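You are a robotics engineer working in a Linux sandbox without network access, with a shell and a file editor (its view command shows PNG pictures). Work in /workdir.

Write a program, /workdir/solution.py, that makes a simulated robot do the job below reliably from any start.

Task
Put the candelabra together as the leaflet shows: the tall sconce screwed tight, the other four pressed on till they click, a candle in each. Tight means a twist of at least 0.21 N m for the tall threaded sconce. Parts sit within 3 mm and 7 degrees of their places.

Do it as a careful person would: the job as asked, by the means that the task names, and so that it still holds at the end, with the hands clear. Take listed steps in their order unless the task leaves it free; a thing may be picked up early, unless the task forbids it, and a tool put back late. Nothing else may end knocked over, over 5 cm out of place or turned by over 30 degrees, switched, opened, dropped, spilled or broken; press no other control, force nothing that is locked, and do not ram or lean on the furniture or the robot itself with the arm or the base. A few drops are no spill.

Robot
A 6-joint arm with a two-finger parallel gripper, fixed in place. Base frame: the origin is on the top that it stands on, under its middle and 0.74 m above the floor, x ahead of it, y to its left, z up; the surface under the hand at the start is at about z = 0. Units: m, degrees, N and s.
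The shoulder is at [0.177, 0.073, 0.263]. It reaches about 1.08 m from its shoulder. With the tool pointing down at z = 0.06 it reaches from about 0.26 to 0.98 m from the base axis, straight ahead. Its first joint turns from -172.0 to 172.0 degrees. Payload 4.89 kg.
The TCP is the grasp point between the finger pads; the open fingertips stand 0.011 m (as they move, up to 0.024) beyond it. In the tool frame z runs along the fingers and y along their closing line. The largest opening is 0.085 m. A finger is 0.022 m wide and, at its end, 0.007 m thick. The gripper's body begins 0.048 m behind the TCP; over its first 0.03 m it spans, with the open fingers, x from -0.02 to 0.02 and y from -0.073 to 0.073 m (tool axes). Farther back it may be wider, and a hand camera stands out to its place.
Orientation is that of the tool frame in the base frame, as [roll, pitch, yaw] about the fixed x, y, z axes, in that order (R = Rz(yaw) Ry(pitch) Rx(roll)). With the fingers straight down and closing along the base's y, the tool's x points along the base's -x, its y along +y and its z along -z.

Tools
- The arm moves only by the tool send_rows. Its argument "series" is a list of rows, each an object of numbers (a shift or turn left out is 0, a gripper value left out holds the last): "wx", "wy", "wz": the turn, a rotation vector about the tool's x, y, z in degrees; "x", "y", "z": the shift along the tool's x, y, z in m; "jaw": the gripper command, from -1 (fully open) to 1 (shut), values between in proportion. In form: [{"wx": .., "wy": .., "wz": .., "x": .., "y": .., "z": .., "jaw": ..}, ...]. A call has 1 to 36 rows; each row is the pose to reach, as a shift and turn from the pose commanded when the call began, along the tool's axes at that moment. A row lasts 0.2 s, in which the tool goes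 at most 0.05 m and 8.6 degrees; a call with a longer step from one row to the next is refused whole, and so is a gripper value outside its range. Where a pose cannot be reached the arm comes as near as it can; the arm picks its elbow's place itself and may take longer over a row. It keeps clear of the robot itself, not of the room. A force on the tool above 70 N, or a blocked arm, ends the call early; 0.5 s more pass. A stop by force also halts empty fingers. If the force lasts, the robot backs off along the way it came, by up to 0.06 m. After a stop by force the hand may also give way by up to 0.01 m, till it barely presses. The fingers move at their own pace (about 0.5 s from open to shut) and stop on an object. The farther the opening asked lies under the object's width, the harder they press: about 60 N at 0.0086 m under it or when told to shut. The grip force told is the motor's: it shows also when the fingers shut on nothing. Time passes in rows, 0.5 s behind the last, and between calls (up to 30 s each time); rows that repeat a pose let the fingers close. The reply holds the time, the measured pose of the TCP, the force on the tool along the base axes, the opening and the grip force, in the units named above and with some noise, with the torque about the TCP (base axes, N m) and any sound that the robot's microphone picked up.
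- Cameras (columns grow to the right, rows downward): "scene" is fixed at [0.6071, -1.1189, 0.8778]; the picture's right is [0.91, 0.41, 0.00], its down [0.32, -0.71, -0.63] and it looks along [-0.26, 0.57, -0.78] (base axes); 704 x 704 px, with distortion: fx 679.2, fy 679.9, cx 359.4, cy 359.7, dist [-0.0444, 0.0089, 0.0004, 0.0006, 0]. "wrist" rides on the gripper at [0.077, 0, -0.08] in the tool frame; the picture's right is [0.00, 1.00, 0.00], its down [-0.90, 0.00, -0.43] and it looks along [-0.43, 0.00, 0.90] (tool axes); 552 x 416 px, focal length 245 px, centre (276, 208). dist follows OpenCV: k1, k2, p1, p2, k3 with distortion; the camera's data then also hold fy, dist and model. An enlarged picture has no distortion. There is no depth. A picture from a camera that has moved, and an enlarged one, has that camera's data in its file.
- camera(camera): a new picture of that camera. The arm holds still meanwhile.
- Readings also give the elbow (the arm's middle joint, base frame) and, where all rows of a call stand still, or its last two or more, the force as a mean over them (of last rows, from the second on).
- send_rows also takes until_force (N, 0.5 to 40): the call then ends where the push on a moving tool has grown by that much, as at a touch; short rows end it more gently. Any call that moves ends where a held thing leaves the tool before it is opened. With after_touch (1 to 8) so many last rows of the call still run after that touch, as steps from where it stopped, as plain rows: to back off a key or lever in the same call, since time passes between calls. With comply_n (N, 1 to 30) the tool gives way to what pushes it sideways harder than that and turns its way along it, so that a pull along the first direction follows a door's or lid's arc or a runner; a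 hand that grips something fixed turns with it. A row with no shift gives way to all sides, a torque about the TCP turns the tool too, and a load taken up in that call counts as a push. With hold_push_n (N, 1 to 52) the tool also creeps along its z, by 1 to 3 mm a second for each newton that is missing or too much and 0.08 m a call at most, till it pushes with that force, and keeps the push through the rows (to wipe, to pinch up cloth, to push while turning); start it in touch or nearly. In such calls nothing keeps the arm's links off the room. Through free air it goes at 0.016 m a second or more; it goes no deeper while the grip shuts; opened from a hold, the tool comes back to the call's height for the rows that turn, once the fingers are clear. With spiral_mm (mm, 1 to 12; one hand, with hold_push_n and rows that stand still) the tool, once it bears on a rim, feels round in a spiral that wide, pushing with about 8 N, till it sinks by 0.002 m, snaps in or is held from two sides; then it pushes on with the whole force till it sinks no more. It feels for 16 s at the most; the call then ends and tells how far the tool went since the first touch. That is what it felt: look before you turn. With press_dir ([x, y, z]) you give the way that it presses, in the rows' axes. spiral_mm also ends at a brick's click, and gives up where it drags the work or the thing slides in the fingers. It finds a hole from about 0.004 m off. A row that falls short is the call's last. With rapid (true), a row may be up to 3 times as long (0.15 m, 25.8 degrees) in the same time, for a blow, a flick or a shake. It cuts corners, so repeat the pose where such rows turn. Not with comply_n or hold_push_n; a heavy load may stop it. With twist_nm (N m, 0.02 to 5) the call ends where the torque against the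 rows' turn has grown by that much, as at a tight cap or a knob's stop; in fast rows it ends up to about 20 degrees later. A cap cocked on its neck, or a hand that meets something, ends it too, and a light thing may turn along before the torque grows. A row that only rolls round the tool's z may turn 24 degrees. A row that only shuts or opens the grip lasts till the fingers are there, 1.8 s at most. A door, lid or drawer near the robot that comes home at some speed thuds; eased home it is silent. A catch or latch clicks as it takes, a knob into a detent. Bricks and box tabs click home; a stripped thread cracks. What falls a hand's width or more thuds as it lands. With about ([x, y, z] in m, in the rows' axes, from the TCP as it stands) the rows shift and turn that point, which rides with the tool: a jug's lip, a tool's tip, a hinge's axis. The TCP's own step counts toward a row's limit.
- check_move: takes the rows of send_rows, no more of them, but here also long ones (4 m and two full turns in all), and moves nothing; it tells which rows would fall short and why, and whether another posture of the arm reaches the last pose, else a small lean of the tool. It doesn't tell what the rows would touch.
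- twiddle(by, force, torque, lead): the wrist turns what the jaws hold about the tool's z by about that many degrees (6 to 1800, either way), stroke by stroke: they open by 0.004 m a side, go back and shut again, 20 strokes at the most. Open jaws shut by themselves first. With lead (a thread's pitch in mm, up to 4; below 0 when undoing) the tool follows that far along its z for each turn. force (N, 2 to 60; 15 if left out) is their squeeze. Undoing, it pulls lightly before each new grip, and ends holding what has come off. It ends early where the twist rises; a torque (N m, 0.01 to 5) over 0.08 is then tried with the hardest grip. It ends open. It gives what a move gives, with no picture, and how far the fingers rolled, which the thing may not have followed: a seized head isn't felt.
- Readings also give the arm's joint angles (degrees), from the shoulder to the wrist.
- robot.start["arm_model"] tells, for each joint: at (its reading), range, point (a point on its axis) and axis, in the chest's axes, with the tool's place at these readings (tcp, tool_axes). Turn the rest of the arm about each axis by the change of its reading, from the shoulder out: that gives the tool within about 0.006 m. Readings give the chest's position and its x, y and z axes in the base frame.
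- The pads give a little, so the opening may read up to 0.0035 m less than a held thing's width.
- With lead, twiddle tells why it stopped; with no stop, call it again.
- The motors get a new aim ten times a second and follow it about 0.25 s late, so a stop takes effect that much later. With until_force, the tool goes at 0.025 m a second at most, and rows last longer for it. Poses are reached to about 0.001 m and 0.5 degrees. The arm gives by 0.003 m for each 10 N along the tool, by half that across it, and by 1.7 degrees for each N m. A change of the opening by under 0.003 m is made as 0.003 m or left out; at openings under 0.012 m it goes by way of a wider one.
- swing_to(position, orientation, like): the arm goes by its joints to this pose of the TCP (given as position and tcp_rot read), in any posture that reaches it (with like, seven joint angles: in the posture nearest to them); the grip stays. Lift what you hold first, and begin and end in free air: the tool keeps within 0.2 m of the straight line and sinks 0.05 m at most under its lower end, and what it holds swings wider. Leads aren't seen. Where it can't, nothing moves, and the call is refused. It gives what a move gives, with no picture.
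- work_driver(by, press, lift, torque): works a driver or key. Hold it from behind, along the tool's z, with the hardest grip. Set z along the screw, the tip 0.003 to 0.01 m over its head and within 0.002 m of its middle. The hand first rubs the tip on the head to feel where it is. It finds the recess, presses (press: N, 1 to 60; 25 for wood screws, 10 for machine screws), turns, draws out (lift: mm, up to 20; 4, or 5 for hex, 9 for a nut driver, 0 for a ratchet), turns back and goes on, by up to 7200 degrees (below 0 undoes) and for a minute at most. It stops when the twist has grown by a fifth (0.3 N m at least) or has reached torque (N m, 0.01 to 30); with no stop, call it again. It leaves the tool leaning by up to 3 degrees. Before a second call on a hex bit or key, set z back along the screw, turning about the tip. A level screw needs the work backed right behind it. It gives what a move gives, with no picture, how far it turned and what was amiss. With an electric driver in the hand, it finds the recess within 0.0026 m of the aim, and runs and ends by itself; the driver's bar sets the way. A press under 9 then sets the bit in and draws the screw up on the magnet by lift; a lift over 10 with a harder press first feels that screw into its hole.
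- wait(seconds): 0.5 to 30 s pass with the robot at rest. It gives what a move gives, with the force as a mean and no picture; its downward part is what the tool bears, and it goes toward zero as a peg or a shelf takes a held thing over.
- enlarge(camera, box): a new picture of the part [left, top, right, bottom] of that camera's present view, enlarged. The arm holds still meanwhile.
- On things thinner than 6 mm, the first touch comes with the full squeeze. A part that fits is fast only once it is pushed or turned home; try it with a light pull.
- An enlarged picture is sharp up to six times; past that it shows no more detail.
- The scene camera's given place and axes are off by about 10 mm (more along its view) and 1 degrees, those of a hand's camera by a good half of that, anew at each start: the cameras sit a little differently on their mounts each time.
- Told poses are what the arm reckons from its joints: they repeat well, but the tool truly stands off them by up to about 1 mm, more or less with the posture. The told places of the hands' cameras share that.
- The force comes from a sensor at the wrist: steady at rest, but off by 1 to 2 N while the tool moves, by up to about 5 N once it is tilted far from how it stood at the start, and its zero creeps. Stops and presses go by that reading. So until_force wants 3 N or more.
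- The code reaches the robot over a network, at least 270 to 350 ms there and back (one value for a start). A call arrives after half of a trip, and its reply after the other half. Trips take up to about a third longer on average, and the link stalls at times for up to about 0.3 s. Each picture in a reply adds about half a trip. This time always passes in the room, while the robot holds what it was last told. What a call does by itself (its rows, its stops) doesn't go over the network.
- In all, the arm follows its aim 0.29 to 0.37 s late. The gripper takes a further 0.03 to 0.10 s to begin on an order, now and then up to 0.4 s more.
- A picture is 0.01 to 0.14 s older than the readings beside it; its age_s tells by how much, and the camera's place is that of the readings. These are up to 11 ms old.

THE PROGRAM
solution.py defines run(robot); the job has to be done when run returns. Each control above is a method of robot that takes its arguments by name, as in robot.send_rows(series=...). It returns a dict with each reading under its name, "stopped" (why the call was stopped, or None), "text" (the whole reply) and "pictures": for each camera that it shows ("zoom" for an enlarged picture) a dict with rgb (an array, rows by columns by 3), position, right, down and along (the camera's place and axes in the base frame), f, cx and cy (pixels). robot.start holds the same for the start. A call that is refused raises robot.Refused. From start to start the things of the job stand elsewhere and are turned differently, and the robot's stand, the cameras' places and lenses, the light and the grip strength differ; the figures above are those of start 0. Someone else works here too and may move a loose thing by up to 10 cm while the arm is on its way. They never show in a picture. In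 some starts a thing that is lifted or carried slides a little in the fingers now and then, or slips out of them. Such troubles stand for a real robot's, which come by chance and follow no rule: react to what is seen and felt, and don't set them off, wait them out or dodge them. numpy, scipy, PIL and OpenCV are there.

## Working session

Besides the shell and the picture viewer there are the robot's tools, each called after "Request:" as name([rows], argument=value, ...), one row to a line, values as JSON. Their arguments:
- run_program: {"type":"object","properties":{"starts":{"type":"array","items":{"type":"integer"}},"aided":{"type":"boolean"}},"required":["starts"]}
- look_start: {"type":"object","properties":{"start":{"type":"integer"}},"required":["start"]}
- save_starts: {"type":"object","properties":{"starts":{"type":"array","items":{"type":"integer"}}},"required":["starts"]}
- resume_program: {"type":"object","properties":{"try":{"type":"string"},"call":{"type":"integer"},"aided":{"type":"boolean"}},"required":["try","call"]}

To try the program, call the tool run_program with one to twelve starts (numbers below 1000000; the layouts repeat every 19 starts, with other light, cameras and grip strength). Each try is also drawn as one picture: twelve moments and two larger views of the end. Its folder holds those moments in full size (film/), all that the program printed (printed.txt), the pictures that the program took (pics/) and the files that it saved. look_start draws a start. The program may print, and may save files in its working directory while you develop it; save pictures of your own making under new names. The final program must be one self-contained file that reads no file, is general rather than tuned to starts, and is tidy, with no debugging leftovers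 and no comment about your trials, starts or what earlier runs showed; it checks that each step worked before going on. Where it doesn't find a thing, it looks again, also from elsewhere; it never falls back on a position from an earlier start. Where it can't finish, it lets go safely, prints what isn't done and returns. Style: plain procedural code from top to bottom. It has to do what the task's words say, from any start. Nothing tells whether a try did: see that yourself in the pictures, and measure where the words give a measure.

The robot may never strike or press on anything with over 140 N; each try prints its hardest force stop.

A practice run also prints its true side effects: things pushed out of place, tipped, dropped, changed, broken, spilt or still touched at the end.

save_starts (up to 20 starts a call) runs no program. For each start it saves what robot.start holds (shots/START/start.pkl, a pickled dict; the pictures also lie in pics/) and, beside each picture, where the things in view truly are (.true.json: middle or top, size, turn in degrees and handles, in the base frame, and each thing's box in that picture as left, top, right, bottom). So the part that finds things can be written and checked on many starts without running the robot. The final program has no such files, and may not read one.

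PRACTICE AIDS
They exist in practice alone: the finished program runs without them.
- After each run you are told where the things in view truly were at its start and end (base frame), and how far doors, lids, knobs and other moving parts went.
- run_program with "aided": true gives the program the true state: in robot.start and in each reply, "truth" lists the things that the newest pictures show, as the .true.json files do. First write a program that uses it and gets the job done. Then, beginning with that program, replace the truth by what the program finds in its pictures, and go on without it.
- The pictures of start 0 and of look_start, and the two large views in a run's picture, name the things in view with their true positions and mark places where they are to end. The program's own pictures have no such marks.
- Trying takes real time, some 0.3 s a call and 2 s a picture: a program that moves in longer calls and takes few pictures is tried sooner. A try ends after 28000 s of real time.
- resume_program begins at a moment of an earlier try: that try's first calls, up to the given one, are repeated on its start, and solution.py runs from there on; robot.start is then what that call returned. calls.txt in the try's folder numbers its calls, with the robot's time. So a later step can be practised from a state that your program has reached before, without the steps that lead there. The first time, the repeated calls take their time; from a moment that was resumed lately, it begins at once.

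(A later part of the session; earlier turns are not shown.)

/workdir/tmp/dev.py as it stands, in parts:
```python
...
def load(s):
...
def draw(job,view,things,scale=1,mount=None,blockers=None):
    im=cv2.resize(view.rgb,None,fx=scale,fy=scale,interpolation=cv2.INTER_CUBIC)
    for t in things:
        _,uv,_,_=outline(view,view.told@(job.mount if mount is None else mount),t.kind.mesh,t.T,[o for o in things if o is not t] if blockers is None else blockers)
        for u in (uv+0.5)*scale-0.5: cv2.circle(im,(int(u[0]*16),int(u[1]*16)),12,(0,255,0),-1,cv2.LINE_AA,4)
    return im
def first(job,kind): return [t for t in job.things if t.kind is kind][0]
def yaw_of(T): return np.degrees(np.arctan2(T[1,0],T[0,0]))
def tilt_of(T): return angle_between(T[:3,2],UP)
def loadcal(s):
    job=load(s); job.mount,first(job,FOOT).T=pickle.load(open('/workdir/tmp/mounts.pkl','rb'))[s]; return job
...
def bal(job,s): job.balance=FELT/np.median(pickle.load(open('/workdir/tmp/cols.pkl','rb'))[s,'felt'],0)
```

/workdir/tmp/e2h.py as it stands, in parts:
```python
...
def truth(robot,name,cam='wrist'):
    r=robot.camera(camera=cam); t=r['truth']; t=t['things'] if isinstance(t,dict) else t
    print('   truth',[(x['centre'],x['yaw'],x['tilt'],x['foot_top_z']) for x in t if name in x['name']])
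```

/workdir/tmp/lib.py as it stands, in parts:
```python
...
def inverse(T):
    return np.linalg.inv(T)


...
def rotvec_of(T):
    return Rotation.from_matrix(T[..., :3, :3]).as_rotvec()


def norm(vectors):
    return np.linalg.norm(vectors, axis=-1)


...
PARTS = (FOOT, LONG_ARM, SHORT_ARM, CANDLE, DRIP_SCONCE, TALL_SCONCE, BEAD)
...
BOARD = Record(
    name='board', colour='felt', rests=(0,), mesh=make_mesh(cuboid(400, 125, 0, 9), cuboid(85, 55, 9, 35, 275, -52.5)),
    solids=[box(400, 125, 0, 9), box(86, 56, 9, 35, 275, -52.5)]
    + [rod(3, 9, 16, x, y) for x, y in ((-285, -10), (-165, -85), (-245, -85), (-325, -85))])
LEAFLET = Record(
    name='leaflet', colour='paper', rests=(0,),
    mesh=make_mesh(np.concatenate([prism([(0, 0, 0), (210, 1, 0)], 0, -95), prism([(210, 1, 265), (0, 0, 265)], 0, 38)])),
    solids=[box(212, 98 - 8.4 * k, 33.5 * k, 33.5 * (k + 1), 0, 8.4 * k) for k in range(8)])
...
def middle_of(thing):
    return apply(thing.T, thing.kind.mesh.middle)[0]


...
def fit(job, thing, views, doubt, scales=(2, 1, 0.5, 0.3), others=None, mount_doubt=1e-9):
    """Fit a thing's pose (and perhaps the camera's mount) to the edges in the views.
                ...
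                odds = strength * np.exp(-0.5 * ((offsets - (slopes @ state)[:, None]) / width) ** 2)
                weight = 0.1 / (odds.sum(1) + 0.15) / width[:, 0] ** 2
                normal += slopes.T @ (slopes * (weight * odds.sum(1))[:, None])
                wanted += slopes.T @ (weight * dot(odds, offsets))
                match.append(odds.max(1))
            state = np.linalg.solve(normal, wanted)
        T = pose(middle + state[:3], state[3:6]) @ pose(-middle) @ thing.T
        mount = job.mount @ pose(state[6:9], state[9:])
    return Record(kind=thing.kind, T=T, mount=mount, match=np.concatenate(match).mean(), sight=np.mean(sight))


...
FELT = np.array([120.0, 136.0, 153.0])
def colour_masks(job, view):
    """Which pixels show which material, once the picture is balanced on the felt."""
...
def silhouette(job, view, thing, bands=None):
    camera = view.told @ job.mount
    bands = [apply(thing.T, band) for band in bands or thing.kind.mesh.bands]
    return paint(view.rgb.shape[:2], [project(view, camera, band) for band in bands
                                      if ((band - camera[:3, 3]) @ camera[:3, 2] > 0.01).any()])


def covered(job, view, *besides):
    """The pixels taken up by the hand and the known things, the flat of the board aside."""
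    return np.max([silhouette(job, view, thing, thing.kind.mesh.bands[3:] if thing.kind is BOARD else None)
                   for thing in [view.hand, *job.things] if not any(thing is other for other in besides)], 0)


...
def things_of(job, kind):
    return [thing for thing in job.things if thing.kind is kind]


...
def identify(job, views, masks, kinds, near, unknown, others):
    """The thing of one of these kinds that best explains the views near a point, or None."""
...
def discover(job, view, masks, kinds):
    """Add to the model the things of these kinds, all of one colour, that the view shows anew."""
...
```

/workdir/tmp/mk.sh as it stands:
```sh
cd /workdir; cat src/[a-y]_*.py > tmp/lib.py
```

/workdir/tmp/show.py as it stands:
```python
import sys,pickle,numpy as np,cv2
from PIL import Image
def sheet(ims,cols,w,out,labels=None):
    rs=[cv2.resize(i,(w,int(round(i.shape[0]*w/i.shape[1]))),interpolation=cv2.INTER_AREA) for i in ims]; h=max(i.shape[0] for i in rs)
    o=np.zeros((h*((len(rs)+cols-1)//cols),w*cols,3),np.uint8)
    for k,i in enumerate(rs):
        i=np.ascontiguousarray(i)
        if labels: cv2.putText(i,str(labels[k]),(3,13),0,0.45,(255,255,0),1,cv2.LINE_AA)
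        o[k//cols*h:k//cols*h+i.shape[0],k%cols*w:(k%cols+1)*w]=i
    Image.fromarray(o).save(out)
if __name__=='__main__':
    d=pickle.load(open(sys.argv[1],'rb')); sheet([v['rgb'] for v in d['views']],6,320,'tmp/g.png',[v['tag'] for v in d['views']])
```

```bash
cd /workdir && sed -i 's/match=np.concatenate(match).mean(), sight=np.mean(sight))/match=np.concatenate(match).mean(), sight=np.mean(sight), n=len(np.concatenate(match)))/' src/d_measure.py && sh tmp/mk.sh && cat > tmp/t10.py <<'E'
from dev import *
import lib
def dbg(view,seed,fits):
    b=sorted(fits,key=lambda f:-f.match-f.score)[:3]
    LOG.append(' | '.join('%s t%.0f m%.2f s%.2f n%d'%(f.kind.name[:5],tilt_of(f.T),f.match,f.score,f.n) for f in b))
lib.DEBUG=dbg
for s in range(18):
    job=loadcal(s); bal(job,s); vs=[v for v in job.views if v.c is not None]
    for a,b in zip(vs[::2],vs[1::2]):
        t=min(job.things,key=lambda t:norm(middle_of(t)-a.c)); LOG=[]
        if t.kind.name not in sys.argv[1:]: continue
        kinds=[k for k in PARTS if k.colour==t.kind.colour]
        r=identify(job,[a,b],colour_masks(job,b),kinds,a.c+0.002,covered(job,b,t),[o for o in job.things if o is not t])
        print(s,t.kind.name[:5],LOG[0],(middle_of(r)-a.c)*1000 if r else None, 'tilt',t.truth['tilt'])
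E
python tmp/t10.py 'drip sconce' 'tall sconce' | grep -v leaflet
```

```text
0 drip  drip  t0 m0.83 s0.89 n1273 | drip  t178 m0.73 s0.74 n859 | drip  t61 m0.40 s0.82 n1016 [ 0.27 -0.26 -0.59] tilt 0
0 drip  drip  t0 m0.78 s0.89 n1210 | drip  t178 m0.67 s0.79 n867 | drip  t122 m0.33 s0.78 n825 [ 0.08  0.02 -1.05] tilt 0
0 tall  tall  t90 m0.83 s0.86 n547 | tall  t96 m0.64 s0.80 n548 [ 0.58 -0.42 -0.61] tilt 90
1 drip  drip  t0 m0.85 s0.92 n1206 | drip  t179 m0.66 s0.77 n806 | drip  t58 m0.37 s0.83 n964 [ 0.33  0.28 -0.25] tilt 0
1 drip  drip  t0 m0.80 s0.92 n1362 | drip  t179 m0.72 s0.77 n933 | drip  t51 m0.38 s0.83 n1168 [ 0.04 -0.06 -0.08] tilt 0
1 tall  tall  t91 m0.85 s0.74 n588 | tall  t90 m0.60 s0.75 n591 | tall  t178 m0.27 s0.57 n533 [ 0.31  0.57 -0.29] tilt 90
2 drip  drip  t0 m0.79 s0.90 n1192 | drip  t179 m0.71 s0.78 n835 | drip  t50 m0.36 s0.81 n1056 [ 0.   -0.4  -0.26] tilt 0
2 drip  drip  t0 m0.80 s0.91 n1189 | drip  t179 m0.72 s0.78 n842 | drip  t50 m0.36 s0.81 n1070 [ 0.52 -0.28 -0.42] tilt 0
2 tall  tall  t90 m0.84 s0.88 n428 | tall  t97 m0.61 s0.84 n468 [0.43 0.23 0.15] tilt 90
3 drip  drip  t0 m0.79 s0.89 n1229 | drip  t179 m0.67 s0.75 n835 | drip  t62 m0.40 s0.81 n1025 [ 0.04  0.21 -0.84] tilt 0
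3 drip  drip  t0 m0.80 s0.86 n1096 | drip  t177 m0.68 s0.77 n743 | drip  t60 m0.36 s0.75 n1027 [ 0.23  0.62 -1.03] tilt 0
3 tall  tall  t90 m0.82 s0.84 n481 | tall  t95 m0.58 s0.80 n435 [-0.48 -0.08  0.32] tilt 90
4 drip  drip  t0 m0.81 s0.89 n1367 | drip  t178 m0.66 s0.73 n951 | drip  t62 m0.40 s0.79 n1175 [ 0.08 -1.07  0.15] tilt 0
4 drip  drip  t0 m0.82 s0.96 n1378 | drip  t178 m0.70 s0.80 n957 | drip  t59 m0.41 s0.83 n1148 [ 0.16 -1.11  0.29] tilt 0
4 tall  tall  t90 m0.83 s0.77 n618 | tall  t91 m0.53 s0.78 n613 [-0.01 -0.8   0.59] tilt 90
5 drip  drip  t0 m0.85 s0.88 n1311 | drip  t178 m0.73 s0.74 n887 | drip  t63 m0.42 s0.81 n1067 [-0.75  0.44 -1.25] tilt 0
5 drip  drip  t0 m0.79 s0.86 n1251 | drip  t179 m0.66 s0.78 n895 | drip  t120 m0.31 s0.77 n885 [-0.28  0.33 -1.62] tilt 0
5 tall  tall  t86 m0.54 s0.83 n450 | tall  t99 m0.52 s0.78 n448 [-0.79 -0.08 -0.76] tilt 73
6 drip  drip  t0 m0.84 s0.88 n1186 | drip  t177 m0.54 s0.75 n893 | drip  t117 m0.41 s0.78 n819 [0.59 0.04 0.01] tilt 0
6 drip  drip  t0 m0.81 s0.93 n1159 | drip  t178 m0.67 s0.81 n811 | drip  t61 m0.39 s0.80 n909 [0.38 0.02 0.39] tilt 0
6 tall  tall  t90 m0.82 s0.86 n523 | tall  t93 m0.65 s0.80 n467 [ 0.01 -0.12  0.08] tilt 90
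7 drip  drip  t0 m0.84 s0.93 n1311 | drip  t177 m0.72 s0.79 n902 | drip  t59 m0.44 s0.85 n1087 [-0.78 -0.44  0.56] tilt 0
7 drip  drip  t0 m0.78 s0.93 n1169 | drip  t178 m0.65 s0.77 n799 | drip  t60 m0.42 s0.83 n1100 [-1.55 -0.91 -0.44] tilt 0
7 tall  tall  t89 m0.85 s0.81 n460 | tall  t94 m0.68 s0.82 n509 [-0.88 -1.28  0.63] tilt 90
8 drip  drip  t0 m0.85 s0.60 n1206 | tall  t178 m0.62 s0.50 n483 | tall  t5 m0.56 s0.45 n704 [-0.3  -0.28 -0.08] tilt 0
8 drip  drip  t0 m0.81 s0.88 n1306 | drip  t177 m0.63 s0.75 n926 | drip  t58 m0.37 s0.77 n1099 [-0.16 -0.28  0.2 ] tilt 0
8 tall  tall  t90 m0.83 s0.76 n585 | tall  t91 m0.54 s0.75 n590 | tall  t173 m0.23 s0.62 n626 [-0.12 -0.27 -0.14] tilt 90
9 drip  drip  t0 m0.81 s0.95 n1257 | drip  t178 m0.67 s0.83 n878 | drip  t60 m0.43 s0.86 n1067 [ 0.89 -0.38  0.48] tilt 0
9 drip  drip  t1 m0.81 s0.95 n1145 | drip  t179 m0.65 s0.77 n772 | drip  t60 m0.41 s0.87 n1111 [ 1.11 -0.11  0.72] tilt 1
9 tall  tall  t89 m0.86 s0.84 n439 | tall  t92 m0.68 s0.82 n483 [ 0.32 -0.67 -0.27] tilt 90
10 drip  drip  t0 m0.85 s0.93 n1271 | drip  t177 m0.71 s0.78 n890 | drip  t61 m0.44 s0.84 n1091 [ 0.28  0.29 -0.42] tilt 0
10 drip  drip  t0 m0.85 s0.79 n1077 | drip  t54 m0.37 s0.60 n1152 | drip  t115 m0.36 s0.60 n851 [ 0.78  0.12 -0.46] tilt 0
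10 tall  tall  t90 m0.86 s0.76 n460 | tall  t95 m0.62 s0.78 n560 | drip  t121 m0.20 s0.63 n779 [0.29 0.29 0.07] tilt 90
11 drip  drip  t0 m0.83 s0.90 n1255 | drip  t178 m0.69 s0.76 n857 | drip  t62 m0.41 s0.82 n1038 [-0.2  -0.5  -0.13] tilt 0
11 drip  drip  t0 m0.84 s0.93 n1270 | drip  t178 m0.73 s0.81 n863 | drip  t60 m0.42 s0.87 n1016 [-0.3  -0.4   0.39] tilt 0
11 tall  tall  t90 m0.88 s0.81 n479 | tall  t90 m0.64 s0.76 n434 [-0.47 -0.29 -0.05] tilt 90
12 drip  drip  t0 m0.86 s0.91 n1190 | drip  t178 m0.54 s0.77 n890 | drip  t58 m0.37 s0.80 n1073 [-0.14  0.33 -0.06] tilt 0
12 drip  drip  t0 m0.80 s0.96 n1088 | drip  t178 m0.61 s0.80 n798 | drip  t63 m0.41 s0.79 n934 [-0.57 -0.24 -0.16] tilt 0
12 tall  tall  t91 m0.81 s0.79 n571 | tall  t91 m0.55 s0.79 n572 | tall  t1 m0.19 s0.60 n756 [ 0.05 -0.43 -0.13] tilt 90
13 drip  drip  t0 m0.82 s0.87 n1317 | drip  t178 m0.66 s0.73 n918 | drip  t62 m0.39 s0.79 n1078 [-1.08 -0.94 -0.9 ] tilt 0
13 drip  drip  t0 m0.81 s0.93 n1314 | drip  t178 m0.67 s0.79 n918 | drip  t62 m0.40 s0.85 n1134 [-1.05 -1.07 -1.14] tilt 0
13 tall  tall  t90 m0.83 s0.75 n575 | tall  t97 m0.62 s0.75 n556 | tall  t177 m0.26 s0.62 n541 [-0.08 -0.93 -1.1 ] tilt 90
14 drip  drip  t0 m0.84 s0.89 n1183 | drip  t178 m0.57 s0.78 n880 | drip  t116 m0.44 s0.80 n836 [ 0.32  0.24 -0.61] tilt 0
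14 drip  drip  t0 m0.81 s0.93 n1159 | drip  t179 m0.65 s0.80 n773 | drip  t55 m0.39 s0.80 n927 [-0.09  0.36 -0.56] tilt 0
14 tall  tall  t90 m0.82 s0.79 n565 | tall  t94 m0.61 s0.74 n548 [-0.67  0.3  -0.36] tilt 90
15 drip  drip  t0 m0.81 s0.89 n1242 | drip  t179 m0.72 s0.78 n868 | drip  t56 m0.39 s0.83 n1038 [-0.22 -0.13 -0.85] tilt 0
15 drip  drip  t0 m0.83 s0.90 n1248 | drip  t179 m0.74 s0.77 n872 | drip  t62 m0.41 s0.81 n1073 [-0.39 -1.12 -0.74] tilt 0
15 tall  tall  t90 m0.81 s0.80 n440 | tall  t93 m0.59 s0.78 n470 | tall  t178 m0.23 s0.62 n519 [ 0.51 -0.56 -0.66] tilt 90
16 drip  drip  t0 m0.81 s0.89 n1312 | drip  t178 m0.70 s0.74 n884 | drip  t64 m0.39 s0.80 n1079 [-0.2   0.1  -0.66] tilt 0
16 drip  drip  t0 m0.81 s0.85 n1174 | drip  t178 m0.64 s0.73 n757 | drip  t61 m0.38 s0.74 n1080 [-0.45  0.49 -0.78] tilt 0
16 tall  tall  t90 m0.84 s0.79 n497 | tall  t91 m0.58 s0.77 n450 [ 0.02  0.28 -0.26] tilt 90
17 drip  drip  t0 m0.85 s0.96 n1240 | drip  t54 m0.37 s0.85 n1215 | drip  t115 m0.36 s0.78 n912 [ 0.31 -0.29  0.01] tilt 0
17 drip  drip  t0 m0.84 s0.91 n1239 | drip  t178 m0.51 s0.76 n936 | drip  t59 m0.36 s0.78 n1123 [ 0.25 -0.27 -0.29] tilt 0
17 tall  tall  t90 m0.81 s0.84 n527 | tall  t92 m0.60 s0.78 n480 [ 0.88 -0.25 -0.11] tilt 90
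```

```bash
cd /workdir && cat > tmp/t11.py <<'E'
from dev import *
import lib
def dbg(view,seed,fits):
    b=sorted(fits,key=lambda f:-f.match-f.score)[:3]
    LOG.append(' | '.join('%s y%.0f m%.2f s%.2f v%.2f'%(f.kind.name[:5],yaw_of(f.T),f.match,f.score,f.sight) for f in b))
lib.DEBUG=dbg
ims=[]
for s in range(19):
    ref=loadcal(s); job=load(s); job.things=job.things[:1]; LOG=[]; t0=time.time()
    ov=[v for v in job.views if v.tag=='overfull'][0]; tiles=[v for v in job.views if v.tag=='tile']
    discover(job,ov,colour_masks(job,ov),[BOARD])
    if not things_of(job,BOARD): print(s,'no board',LOG); ims.append(ov.rgb); continue
    B=first(job,BOARD); e0=(B.T-first(ref,BOARD).T)[:3,3]*1000
    m=colour_masks(job,ov)['felt']&(silhouette(job,ov,B)>0); job.balance=FELT/np.median(ov.smooth[m],0)
    r=fit(job,B,[ov]+tiles,(30,0.3,0.05,3),(15,10,6,3,2,1),mount_doubt=0.008); B.T=r.T; job.mount=r.mount
    dm=inverse(ref.mount)@job.mount
    discover(job,ov,colour_masks(job,ov),[LEAFLET])
    L=things_of(job,LEAFLET); Lr=things_of(ref,LEAFLET)
    print(s,'%.1fs'%(time.time()-t0),e0,(B.T-first(ref,BOARD).T)[:3,3]*1000,'m%.2f'%r.match,'mount',dm[:3,3]*1000,np.degrees(rotvec_of(dm)),'L',[((l.T-Lr[0].T)[:3,3]*1000,round(yaw_of(l.T)-yaw_of(Lr[0].T),1)) if Lr else l.T[:3,3] for l in L]); print('     ',LOG)
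    ims.append(draw(job,ov,job.things))
sheet(ims,5,400,'tmp/g.png',range(19))
E
python tmp/t11.py | grep -v 'no leaflet'
```

```text
0 11.3s [ -6.7  -10.8   -0.89] [-0.08 -1.44 -0.87] m0.72 mount [0.85 1.54 0.51] [ 0.13 -0.03 -0.03] L [array([ 0.03, -0.63, -0.  ])]
      ['board y91 m0.64 s0.54 v0.94 | board y-89 m0.53 s0.54 v0.94', 'leafl y93 m0.38 s0.44 v0.70 | leafl y-88 m0.33 s0.46 v0.90', 'leafl y96 m0.37 s0.58 v0.70', 'leafl y87 m0.45 s0.48 v0.79 | leafl y-88 m0.33 s0.42 v0.88', 'leafl y-92 m0.35 s0.52 v0.87', 'leafl y-95 m0.32 s0.55 v0.90', 'leafl y-95 m0.34 s0.54 v0.85', 'leafl y-95 m0.33 s0.47 v0.87', 'leafl y-95 m0.36 s0.56 v0.83', 'leafl y-93 m0.38 s0.47 v0.86', 'leafl y-92 m0.33 s0.41 v0.92', '', '']
1 11.7s [-0.67 -1.77  1.28] [-0.1  -0.1   1.07] m0.71 mount [-0.31  0.16 -0.99] [ 0.02 -0.    0.03] L []
      ['board y90 m0.58 s0.63 v1.00 | board y-90 m0.52 s0.63 v1.00', 'leafl y100 m0.15 s0.55 v0.50 | leafl y-66 m0.21 s0.38 v0.92', 'leafl y95 m0.27 s0.55 v0.54 | leafl y-71 m0.15 s0.36 v1.00', 'leafl y91 m0.43 s0.49 v0.51 | leafl y-68 m0.22 s0.46 v0.87', '', '', '', '', '', '', '', '']
2 10.1s [ 8.34 -1.32 -0.19] [ 0.07  1.52 -0.3 ] m0.70 mount [1.41 0.53 0.84] [-0.01 -0.05  0.04] L [array([ 0.42,  0.4 , -0.  ])]
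      ['board y45 m0.71 s0.48 v0.84 | board y-135 m0.59 s0.49 v0.74', 'leafl y46 m0.52 s0.56 v0.85 | leafl y-129 m0.32 s0.48 v0.93', '', '', '', '', '', '', '', '']
3 no board ['board y90 m0.72 s0.55 v0.64 | board y-90 m0.54 s0.56 v0.78']
4 29.2s [-6.33  1.88  0.76] [-0.95 -2.19  0.76] m0.71 mount [-1.75  0.47 -0.92] [-0.    0.07  0.14] L []
      ['board y90 m0.54 s0.55 v0.94 | board y-90 m0.39 s0.55 v0.94', '', '', '', '', '', '', '', '', '', '', '', 'leafl y77 m0.23 s0.45 v0.61 | leafl y-120 m0.24 s0.42 v0.83', 'leafl y86 m0.42 s0.49 v0.54 | leafl y-130 m0.17 s0.45 v1.00', 'leafl y86 m0.41 s0.51 v0.54 | leafl y-123 m0.24 s0.36 v0.78', 'leafl y-93 m0.31 s0.38 v0.77 | leafl y48 m0.19 s0.42 v0.82', 'leafl y-123 m0.22 s0.44 v0.94 | leafl y67 m0.20 s0.43 v0.64', 'leafl y87 m0.50 s0.55 v0.54 | leafl y-124 m0.22 s0.44 v0.89', 'leafl y-93 m0.32 s0.36 v0.69', 'leafl y-93 m0.43 s0.41 v0.60', '', '']
5 12.2s [-12.15   3.7    0.01] [-1.01  0.18 -0.22] m0.77 mount [ 1.56 -0.35 -1.18] [-0.   -0.16  0.  ] L []
      ['board y90 m0.82 s0.52 v0.92 | board y-90 m0.58 s0.53 v0.93', 'leafl y95 m0.46 s0.49 v0.59 | leafl y-18 m0.40 s0.41 v0.70', '', '', '', '', '', '', '', '', '', '', '']
6 8.7s [-2.56  3.55  0.44] [ 0.35 -0.86  0.38] m0.68 mount [2.62 0.63 0.44] [-0.03 -0.22 -0.13] L []
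      ['board y89 m0.71 s0.55 v0.95 | board y-91 m0.59 s0.56 v0.94', 'leafl y93 m0.44 s0.39 v0.50 | leafl y-116 m0.23 s0.34 v0.87', '', '', '', '', '', '', '']
7 7.1s [ 7.73 14.79  1.06] [ 1.23 -1.21  0.85] m0.74 mount [ 0.03 -0.84 -0.66] [-0.08 -0.    0.02] L [(array([14.81,  4.26, -0.44]), np.float64(2.3))]
      ['board y90 m0.64 s0.60 v1.00 | board y-90 m0.55 s0.60 v1.00', 'leafl y88 m0.47 s0.50 v0.92 | leafl y-94 m0.33 s0.32 v0.88', '', '', '', '', '']
8 no board ['board y90 m0.59 s0.51 v0.68 | board y-90 m0.50 s0.51 v0.78']
9 11.3s [-1.41  5.2  -0.61] [ 0.79 -0.35 -0.54] m0.74 mount [0.37 1.03 1.44] [ 0.17 -0.06  0.03] L []
      ['board y90 m0.68 s0.54 v0.99 | board y-90 m0.57 s0.54 v0.99', 'leafl y-90 m0.40 s0.44 v0.93 | leafl y83 m0.35 s0.47 v0.79', 'leafl y94 m0.34 s0.62 v0.68', 'leafl y84 m0.37 s0.50 v0.78 | leafl y-114 m0.17 s0.43 v0.92', 'leafl y87 m0.35 s0.62 v0.74 | leafl y-114 m0.19 s0.44 v0.92', 'leafl y89 m0.39 s0.69 v0.73', 'leafl y90 m0.52 s0.44 v0.68 | leafl y-109 m0.25 s0.45 v0.84', '', '', '', '']
10 16.2s [-3.78 13.58 -0.36] [ 0.05  0.01 -0.65] m0.76 mount [ 0.99 -0.64  0.53] [-0.02 -0.12  0.03] L []
      ['board y91 m0.73 s0.54 v1.00 | board y-89 m0.64 s0.54 v1.00', '', '', '', 'leafl y84 m0.45 s0.48 v0.67 | leafl y-110 m0.23 s0.39 v1.00', '', '', '', '', '', '', '', '', '', '']
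11 no board ['board y90 m0.73 s0.52 v0.61 | board y-90 m0.54 s0.53 v0.77']
12 6.0s [0.02 0.68 0.66] [-0.22  0.15  0.62] m0.77 mount [-0.54  1.36  0.16] [0.16 0.08 0.03] L []
      ['board y90 m0.65 s0.58 v1.00 | board y-90 m0.55 s0.58 v1.00', '', 'leafl y88 m0.42 s0.61 v0.60', 'leafl y90 m0.59 s0.49 v0.40 | leafl y-95 m0.27 s0.35 v0.73', '']
13 18.0s [-1.25 -3.82  0.38] [-0.98 -1.8   0.39] m0.68 mount [-2.09  1.2  -0.7 ] [0.07 0.21 0.03] L [(array([-67.64,  -6.57,  -0.5 ]), np.float64(-179.7)), (array([13.99,  2.31, -0.65]), np.float64(2.5))]
      ['board y90 m0.73 s0.52 v0.79 | board y-90 m0.54 s0.52 v0.69', '', '', 'leafl y-93 m0.63 s0.45 v0.77 | leafl y88 m0.48 s0.53 v0.83', 'leafl y84 m0.36 s0.67 v0.82 | leafl y-94 m0.36 s0.52 v0.82', 'leafl y84 m0.36 s0.62 v0.81 | leafl y-95 m0.37 s0.46 v0.81', 'leafl y84 m0.36 s0.62 v0.81 | leafl y-95 m0.36 s0.50 v0.81', 'leafl y89 m0.43 s0.54 v0.83 | leafl y-95 m0.34 s0.36 v0.76', '', '', '', '', '', '']
14 no board ['board y90 m0.80 s0.49 v0.60 | board y-90 m0.66 s0.50 v0.75']
15 13.5s [ 6.77  5.42 -0.08] [ 0.71 -0.08 -0.12] m0.73 mount [-0.59  2.67  0.56] [0.23 0.15 0.  ] L [(array([ 22.32, -19.42,  -0.6 ]), np.float64(-0.1))]
      ['board y45 m0.71 s0.53 v1.00 | board y-135 m0.58 s0.53 v1.00', 'leafl y48 m0.36 s0.58 v0.77 | leafl y-124 m0.21 s0.41 v0.80', 'leafl y50 m0.35 s0.48 v0.77 | leafl y-135 m0.29 s0.37 v0.77', 'leafl y49 m0.34 s0.42 v0.77 | leafl y-135 m0.28 s0.35 v0.75', 'leafl y48 m0.37 s0.51 v0.77 | leafl y-124 m0.16 s0.34 v0.77', 'leafl y49 m0.33 s0.58 v0.77 | leafl y-131 m0.24 s0.46 v0.81', 'leafl y50 m0.35 s0.48 v0.78 | leafl y-134 m0.25 s0.43 v0.80', 'leafl y47 m0.50 s0.64 v0.78', '', '', '', '', '']
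16 11.6s [-9.9  -3.79 -0.21] [-0.3   0.12 -0.36] m0.73 mount [ 0.48 -0.01  0.17] [ 0.04 -0.05  0.01] L []
      ['board y90 m0.68 s0.60 v1.00 | board y-90 m0.58 s0.60 v0.99', '', 'leafl y91 m0.57 s0.62 v0.38', '', '', '', '', '', '', '', '', '']
17 no board ['board y90 m0.76 s0.47 v0.60 | board y-90 m0.56 s0.47 v0.76']
18 11.7s [3.27 0.67 0.02] [ 3.09 -9.55  0.  ] m0.61 mount [-4.35  2.78 -9.22] [ 0.83  0.04 -0.11] L []
      ['board y90 m0.76 s0.57 v0.86 | board y-90 m0.62 s0.58 v0.78', '', 'leafl y100 m0.28 s0.50 v0.72 | leafl y-88 m0.26 s0.48 v0.79', 'leafl y92 m0.63 s0.62 v0.71 | leafl y-88 m0.51 s0.45 v0.80', '', '', '', '', '', '', '', '']
```

View /workdir/tmp/g.png

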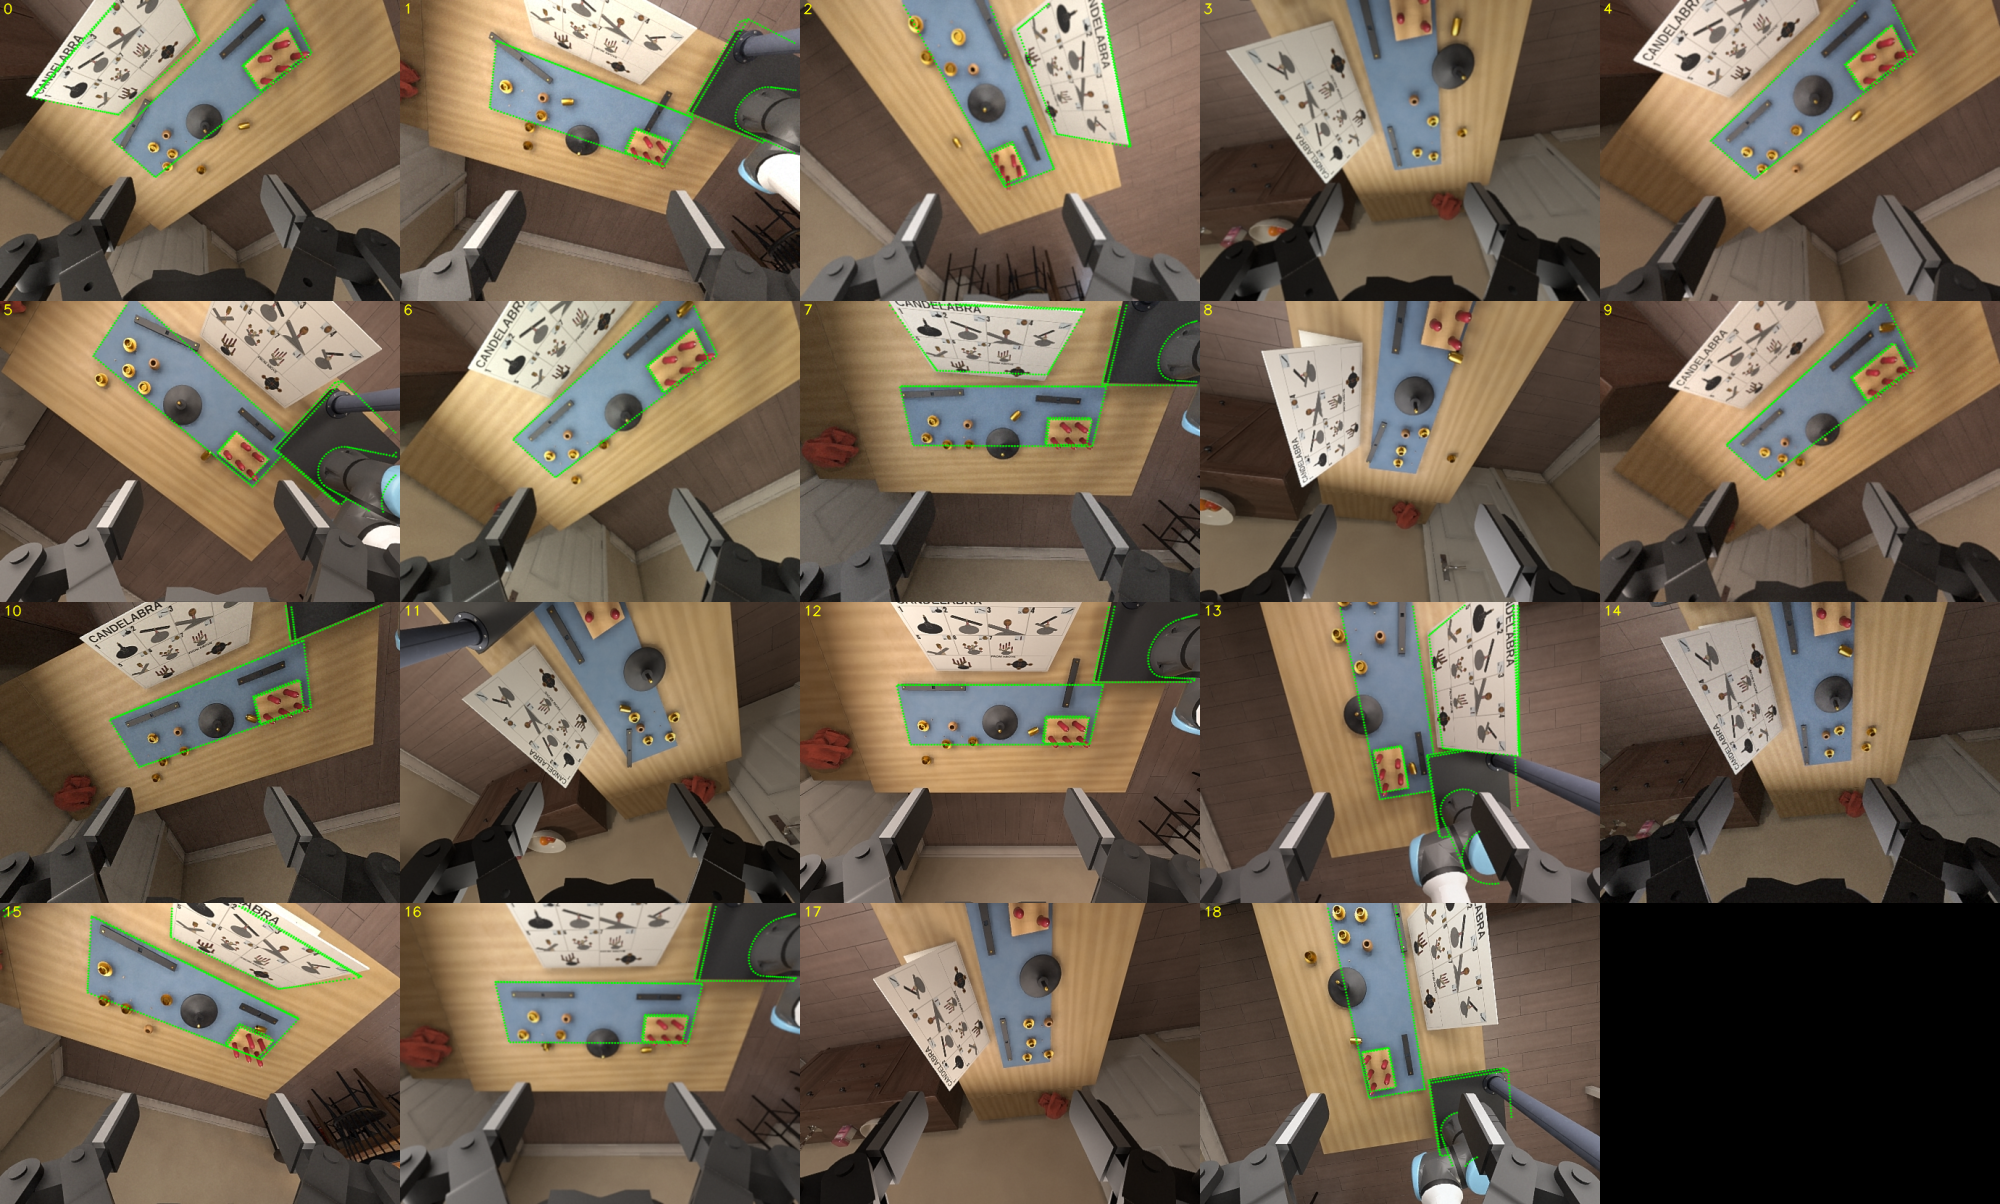

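```bash
cd /workdir && cat tmp/e8.py tmp/e9.py tmp/e7.py; grep -h -i "spiral\|twiddle\|twist" runs/01[0-8]*/printed.txt | cut -c1-600 | head -20
```

```text
def pull(robot):
    weigh(robot,'pre'); r=send(robot,[dict(z=-0.001),dict(z=-0.002),dict(z=-0.002),dict(z=-0.002),dict(z=-0.002)]); print('pull',brief(r))
    r=send(robot,[dict(z=0.001),dict(z=0.002),dict(z=0.002),dict(z=0.002)]); print('back',brief(r))
def run(robot):
    weigh(robot)
    for k,(pin,top,yaw) in enumerate([((0.3148,-0.6412),0.0755,90),((0.3915,-0.532),0.1175,180)]):
        over(robot,pin,top+0.05,down(yaw),jaw=jw(0.04),safe=0.24); up(robot,top+0.039); grip(robot,0); pull(robot)
        for j in range(22):
            r=send(robot,[dict(z=0.0015)]*3,**({} if k==0 else dict(comply_n=2))); print(j,brief(r))
            if r['ft_force'][2]>46 or 'heard' in r['text']: break
        print(r.keys()); truth(robot,'')
        for j in range(5):
            f=S['r']['ft_force'][2]
            if abs(f)<1.5: break
            r=send(robot,[dict(z=-0.0003*f)]*4); print('ease',brief(r))
        pull(robot)
        grip(robot,0.042); up(robot,0.24); truth(robot,'drip')
    for k,(C,pin,top,yaw) in enumerate([((0.3806,-0.3352),(0.3148,-0.6412),0.0755+0.011,90),((0.3156,-0.3052),(0.3155,-0.5312),0.117+0.012,90)]):
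        over(robot,C,0.16,down(90),jaw=jw(0.036),safe=0.24); zoom(robot,[*C,0.1],0.04); up(robot,0.105,until_force=6,quiet=False); grip(robot,0.018 if k==0 else 0); up(robot,0.16); weigh(robot); inhand(robot,'candle',0.03,0.06); truth(robot,'candle')
        over(robot,pin,top+0.092+0.04,down(yaw),safe=0.3); inhand(robot,'candle',0.1,0.04)
        sink(robot,0.06,4); weigh(robot); truth(robot,'candle'); inhand(robot,'candle',0.09,0.04); grip(robot,0.036); up(robot,0.3); truth(robot,'candle');  inhand(robot,'candle',0.13,0.08)
def pull(robot):
    weigh(robot,'pre'); r=send(robot,[dict(z=-0.001),dict(z=-0.002),dict(z=-0.003),dict(z=-0.004),dict(z=-0.005)],until_force=3); print('pull',brief(r))
    weigh(robot,'post'); truth(robot,'drip'); sink(robot,0.008,3)
def run(robot):
    weigh(robot)
    for k,(pin,top,yaw) in enumerate([((0.3148,-0.6412),0.0755,90),((0.3915,-0.532),0.1175,180)]):
        over(robot,pin,top+0.05,down(yaw),jaw=jw(0.04),safe=0.24); up(robot,top+0.039); grip(robot,0); pull(robot)
        for f in (15,24,30,36,42,48):
            r=send(robot,[{}]*12,hold_push_n=f,**({} if k==1 else dict(comply_n=3))); print(f,brief(r)); truth(robot,'foot')
            if 'heard' in r: break
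        r=send(robot,[{}]*12,hold_push_n=1,comply_n=2); print(1,brief(r))
        pull(robot)
        grip(robot,0.042); up(robot,0.24); truth(robot,'drip')
    # tall sconce: how hard can it be turned
    over(robot,(0.3155,-0.5312),0.18,down(90),jaw=jw(0.042),safe=0.24); up(robot,0.158); grip(robot,0)
    for t in (0.3,0.5,0.7,0.9):
        r=send(robot,[dict(wz=0.5*i) for i in range(1,25)],twist_nm=t); print(t,brief(r)); weigh(robot); truth(robot,'ta'); truth(robot,'foot'); grip(robot,0.036); grip(robot,0)
def run(robot):
    weigh(robot); truth(robot,'tall'); grip(robot,0)
    for k in range(3):
        r=send(robot,[dict(wz=1.0)]*5); print(brief(r))
    r=send(robot,[dict(wz=-3)]*3); grip(robot,0.05); up(robot,0.25); truth(robot,'tall')
    F=np.array([0.3151,-0.5305])
    for k,(C,z0,pin,top,yaw) in enumerate([((0.3056,-0.8352),0.009,F+[0,-0.11],0.0755,90),((0.3806,-0.7952),0.009,F+[0.0015,0.11],0.0755,-90),((0.4516,-0.7482),0.0,F+[0.076,0.003],0.1175,180)]):
        over(robot,C,z0+0.06,down(90),jaw=jw(0.042),safe=0.24); up(robot,z0+0.041,until_force=6,quiet=False); grip(robot,0); up(robot,0.15); weigh(robot); inhand(robot,'drip'); truth(robot,'drip')
        over(robot,pin,top+0.055,down(yaw),safe=0.24); weigh(robot); inhand(robot,'drip',0.04); truth(robot,'drip')
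        sink(robot,0.016,4); weigh(robot); truth(robot,'drip')
        if k==0:
            for j in range(16):
                r=send(robot,[dict(z=0.001)]*3); print(j,brief(r))
                if r['ft_force'][2]>42 or 'click' in r['text']: break
        elif k==1:
            sink(robot,0.02,35,step=0.001)
        else:
            r=send(robot,[{}]*4,hold_push_n=30,spiral_mm=4); print(brief(r))
        weigh(robot); truth(robot,'drip')
        r=send(robot,[dict(z=-0.002)]*3); print(brief(r))
        grip(robot,0.042); up(robot,0.24); truth(robot,'drip')
time_s: 509.5 | position: [0.3156, -0.5302, 0.1576] | tcp_rot: [180.0, 0.1, 118.0] | ft_force: [0.0, -0.3, -0.2] | mean force: [0.11, -0.28, -0.07] | torque: [0.03, 0.0, 0.0] | width: 0.0437 | grasp_force: 0.1 | fingers rolled: 7.0 | strokes: 2 | stopped: the twist at the wrist rose to the torque asked for
```

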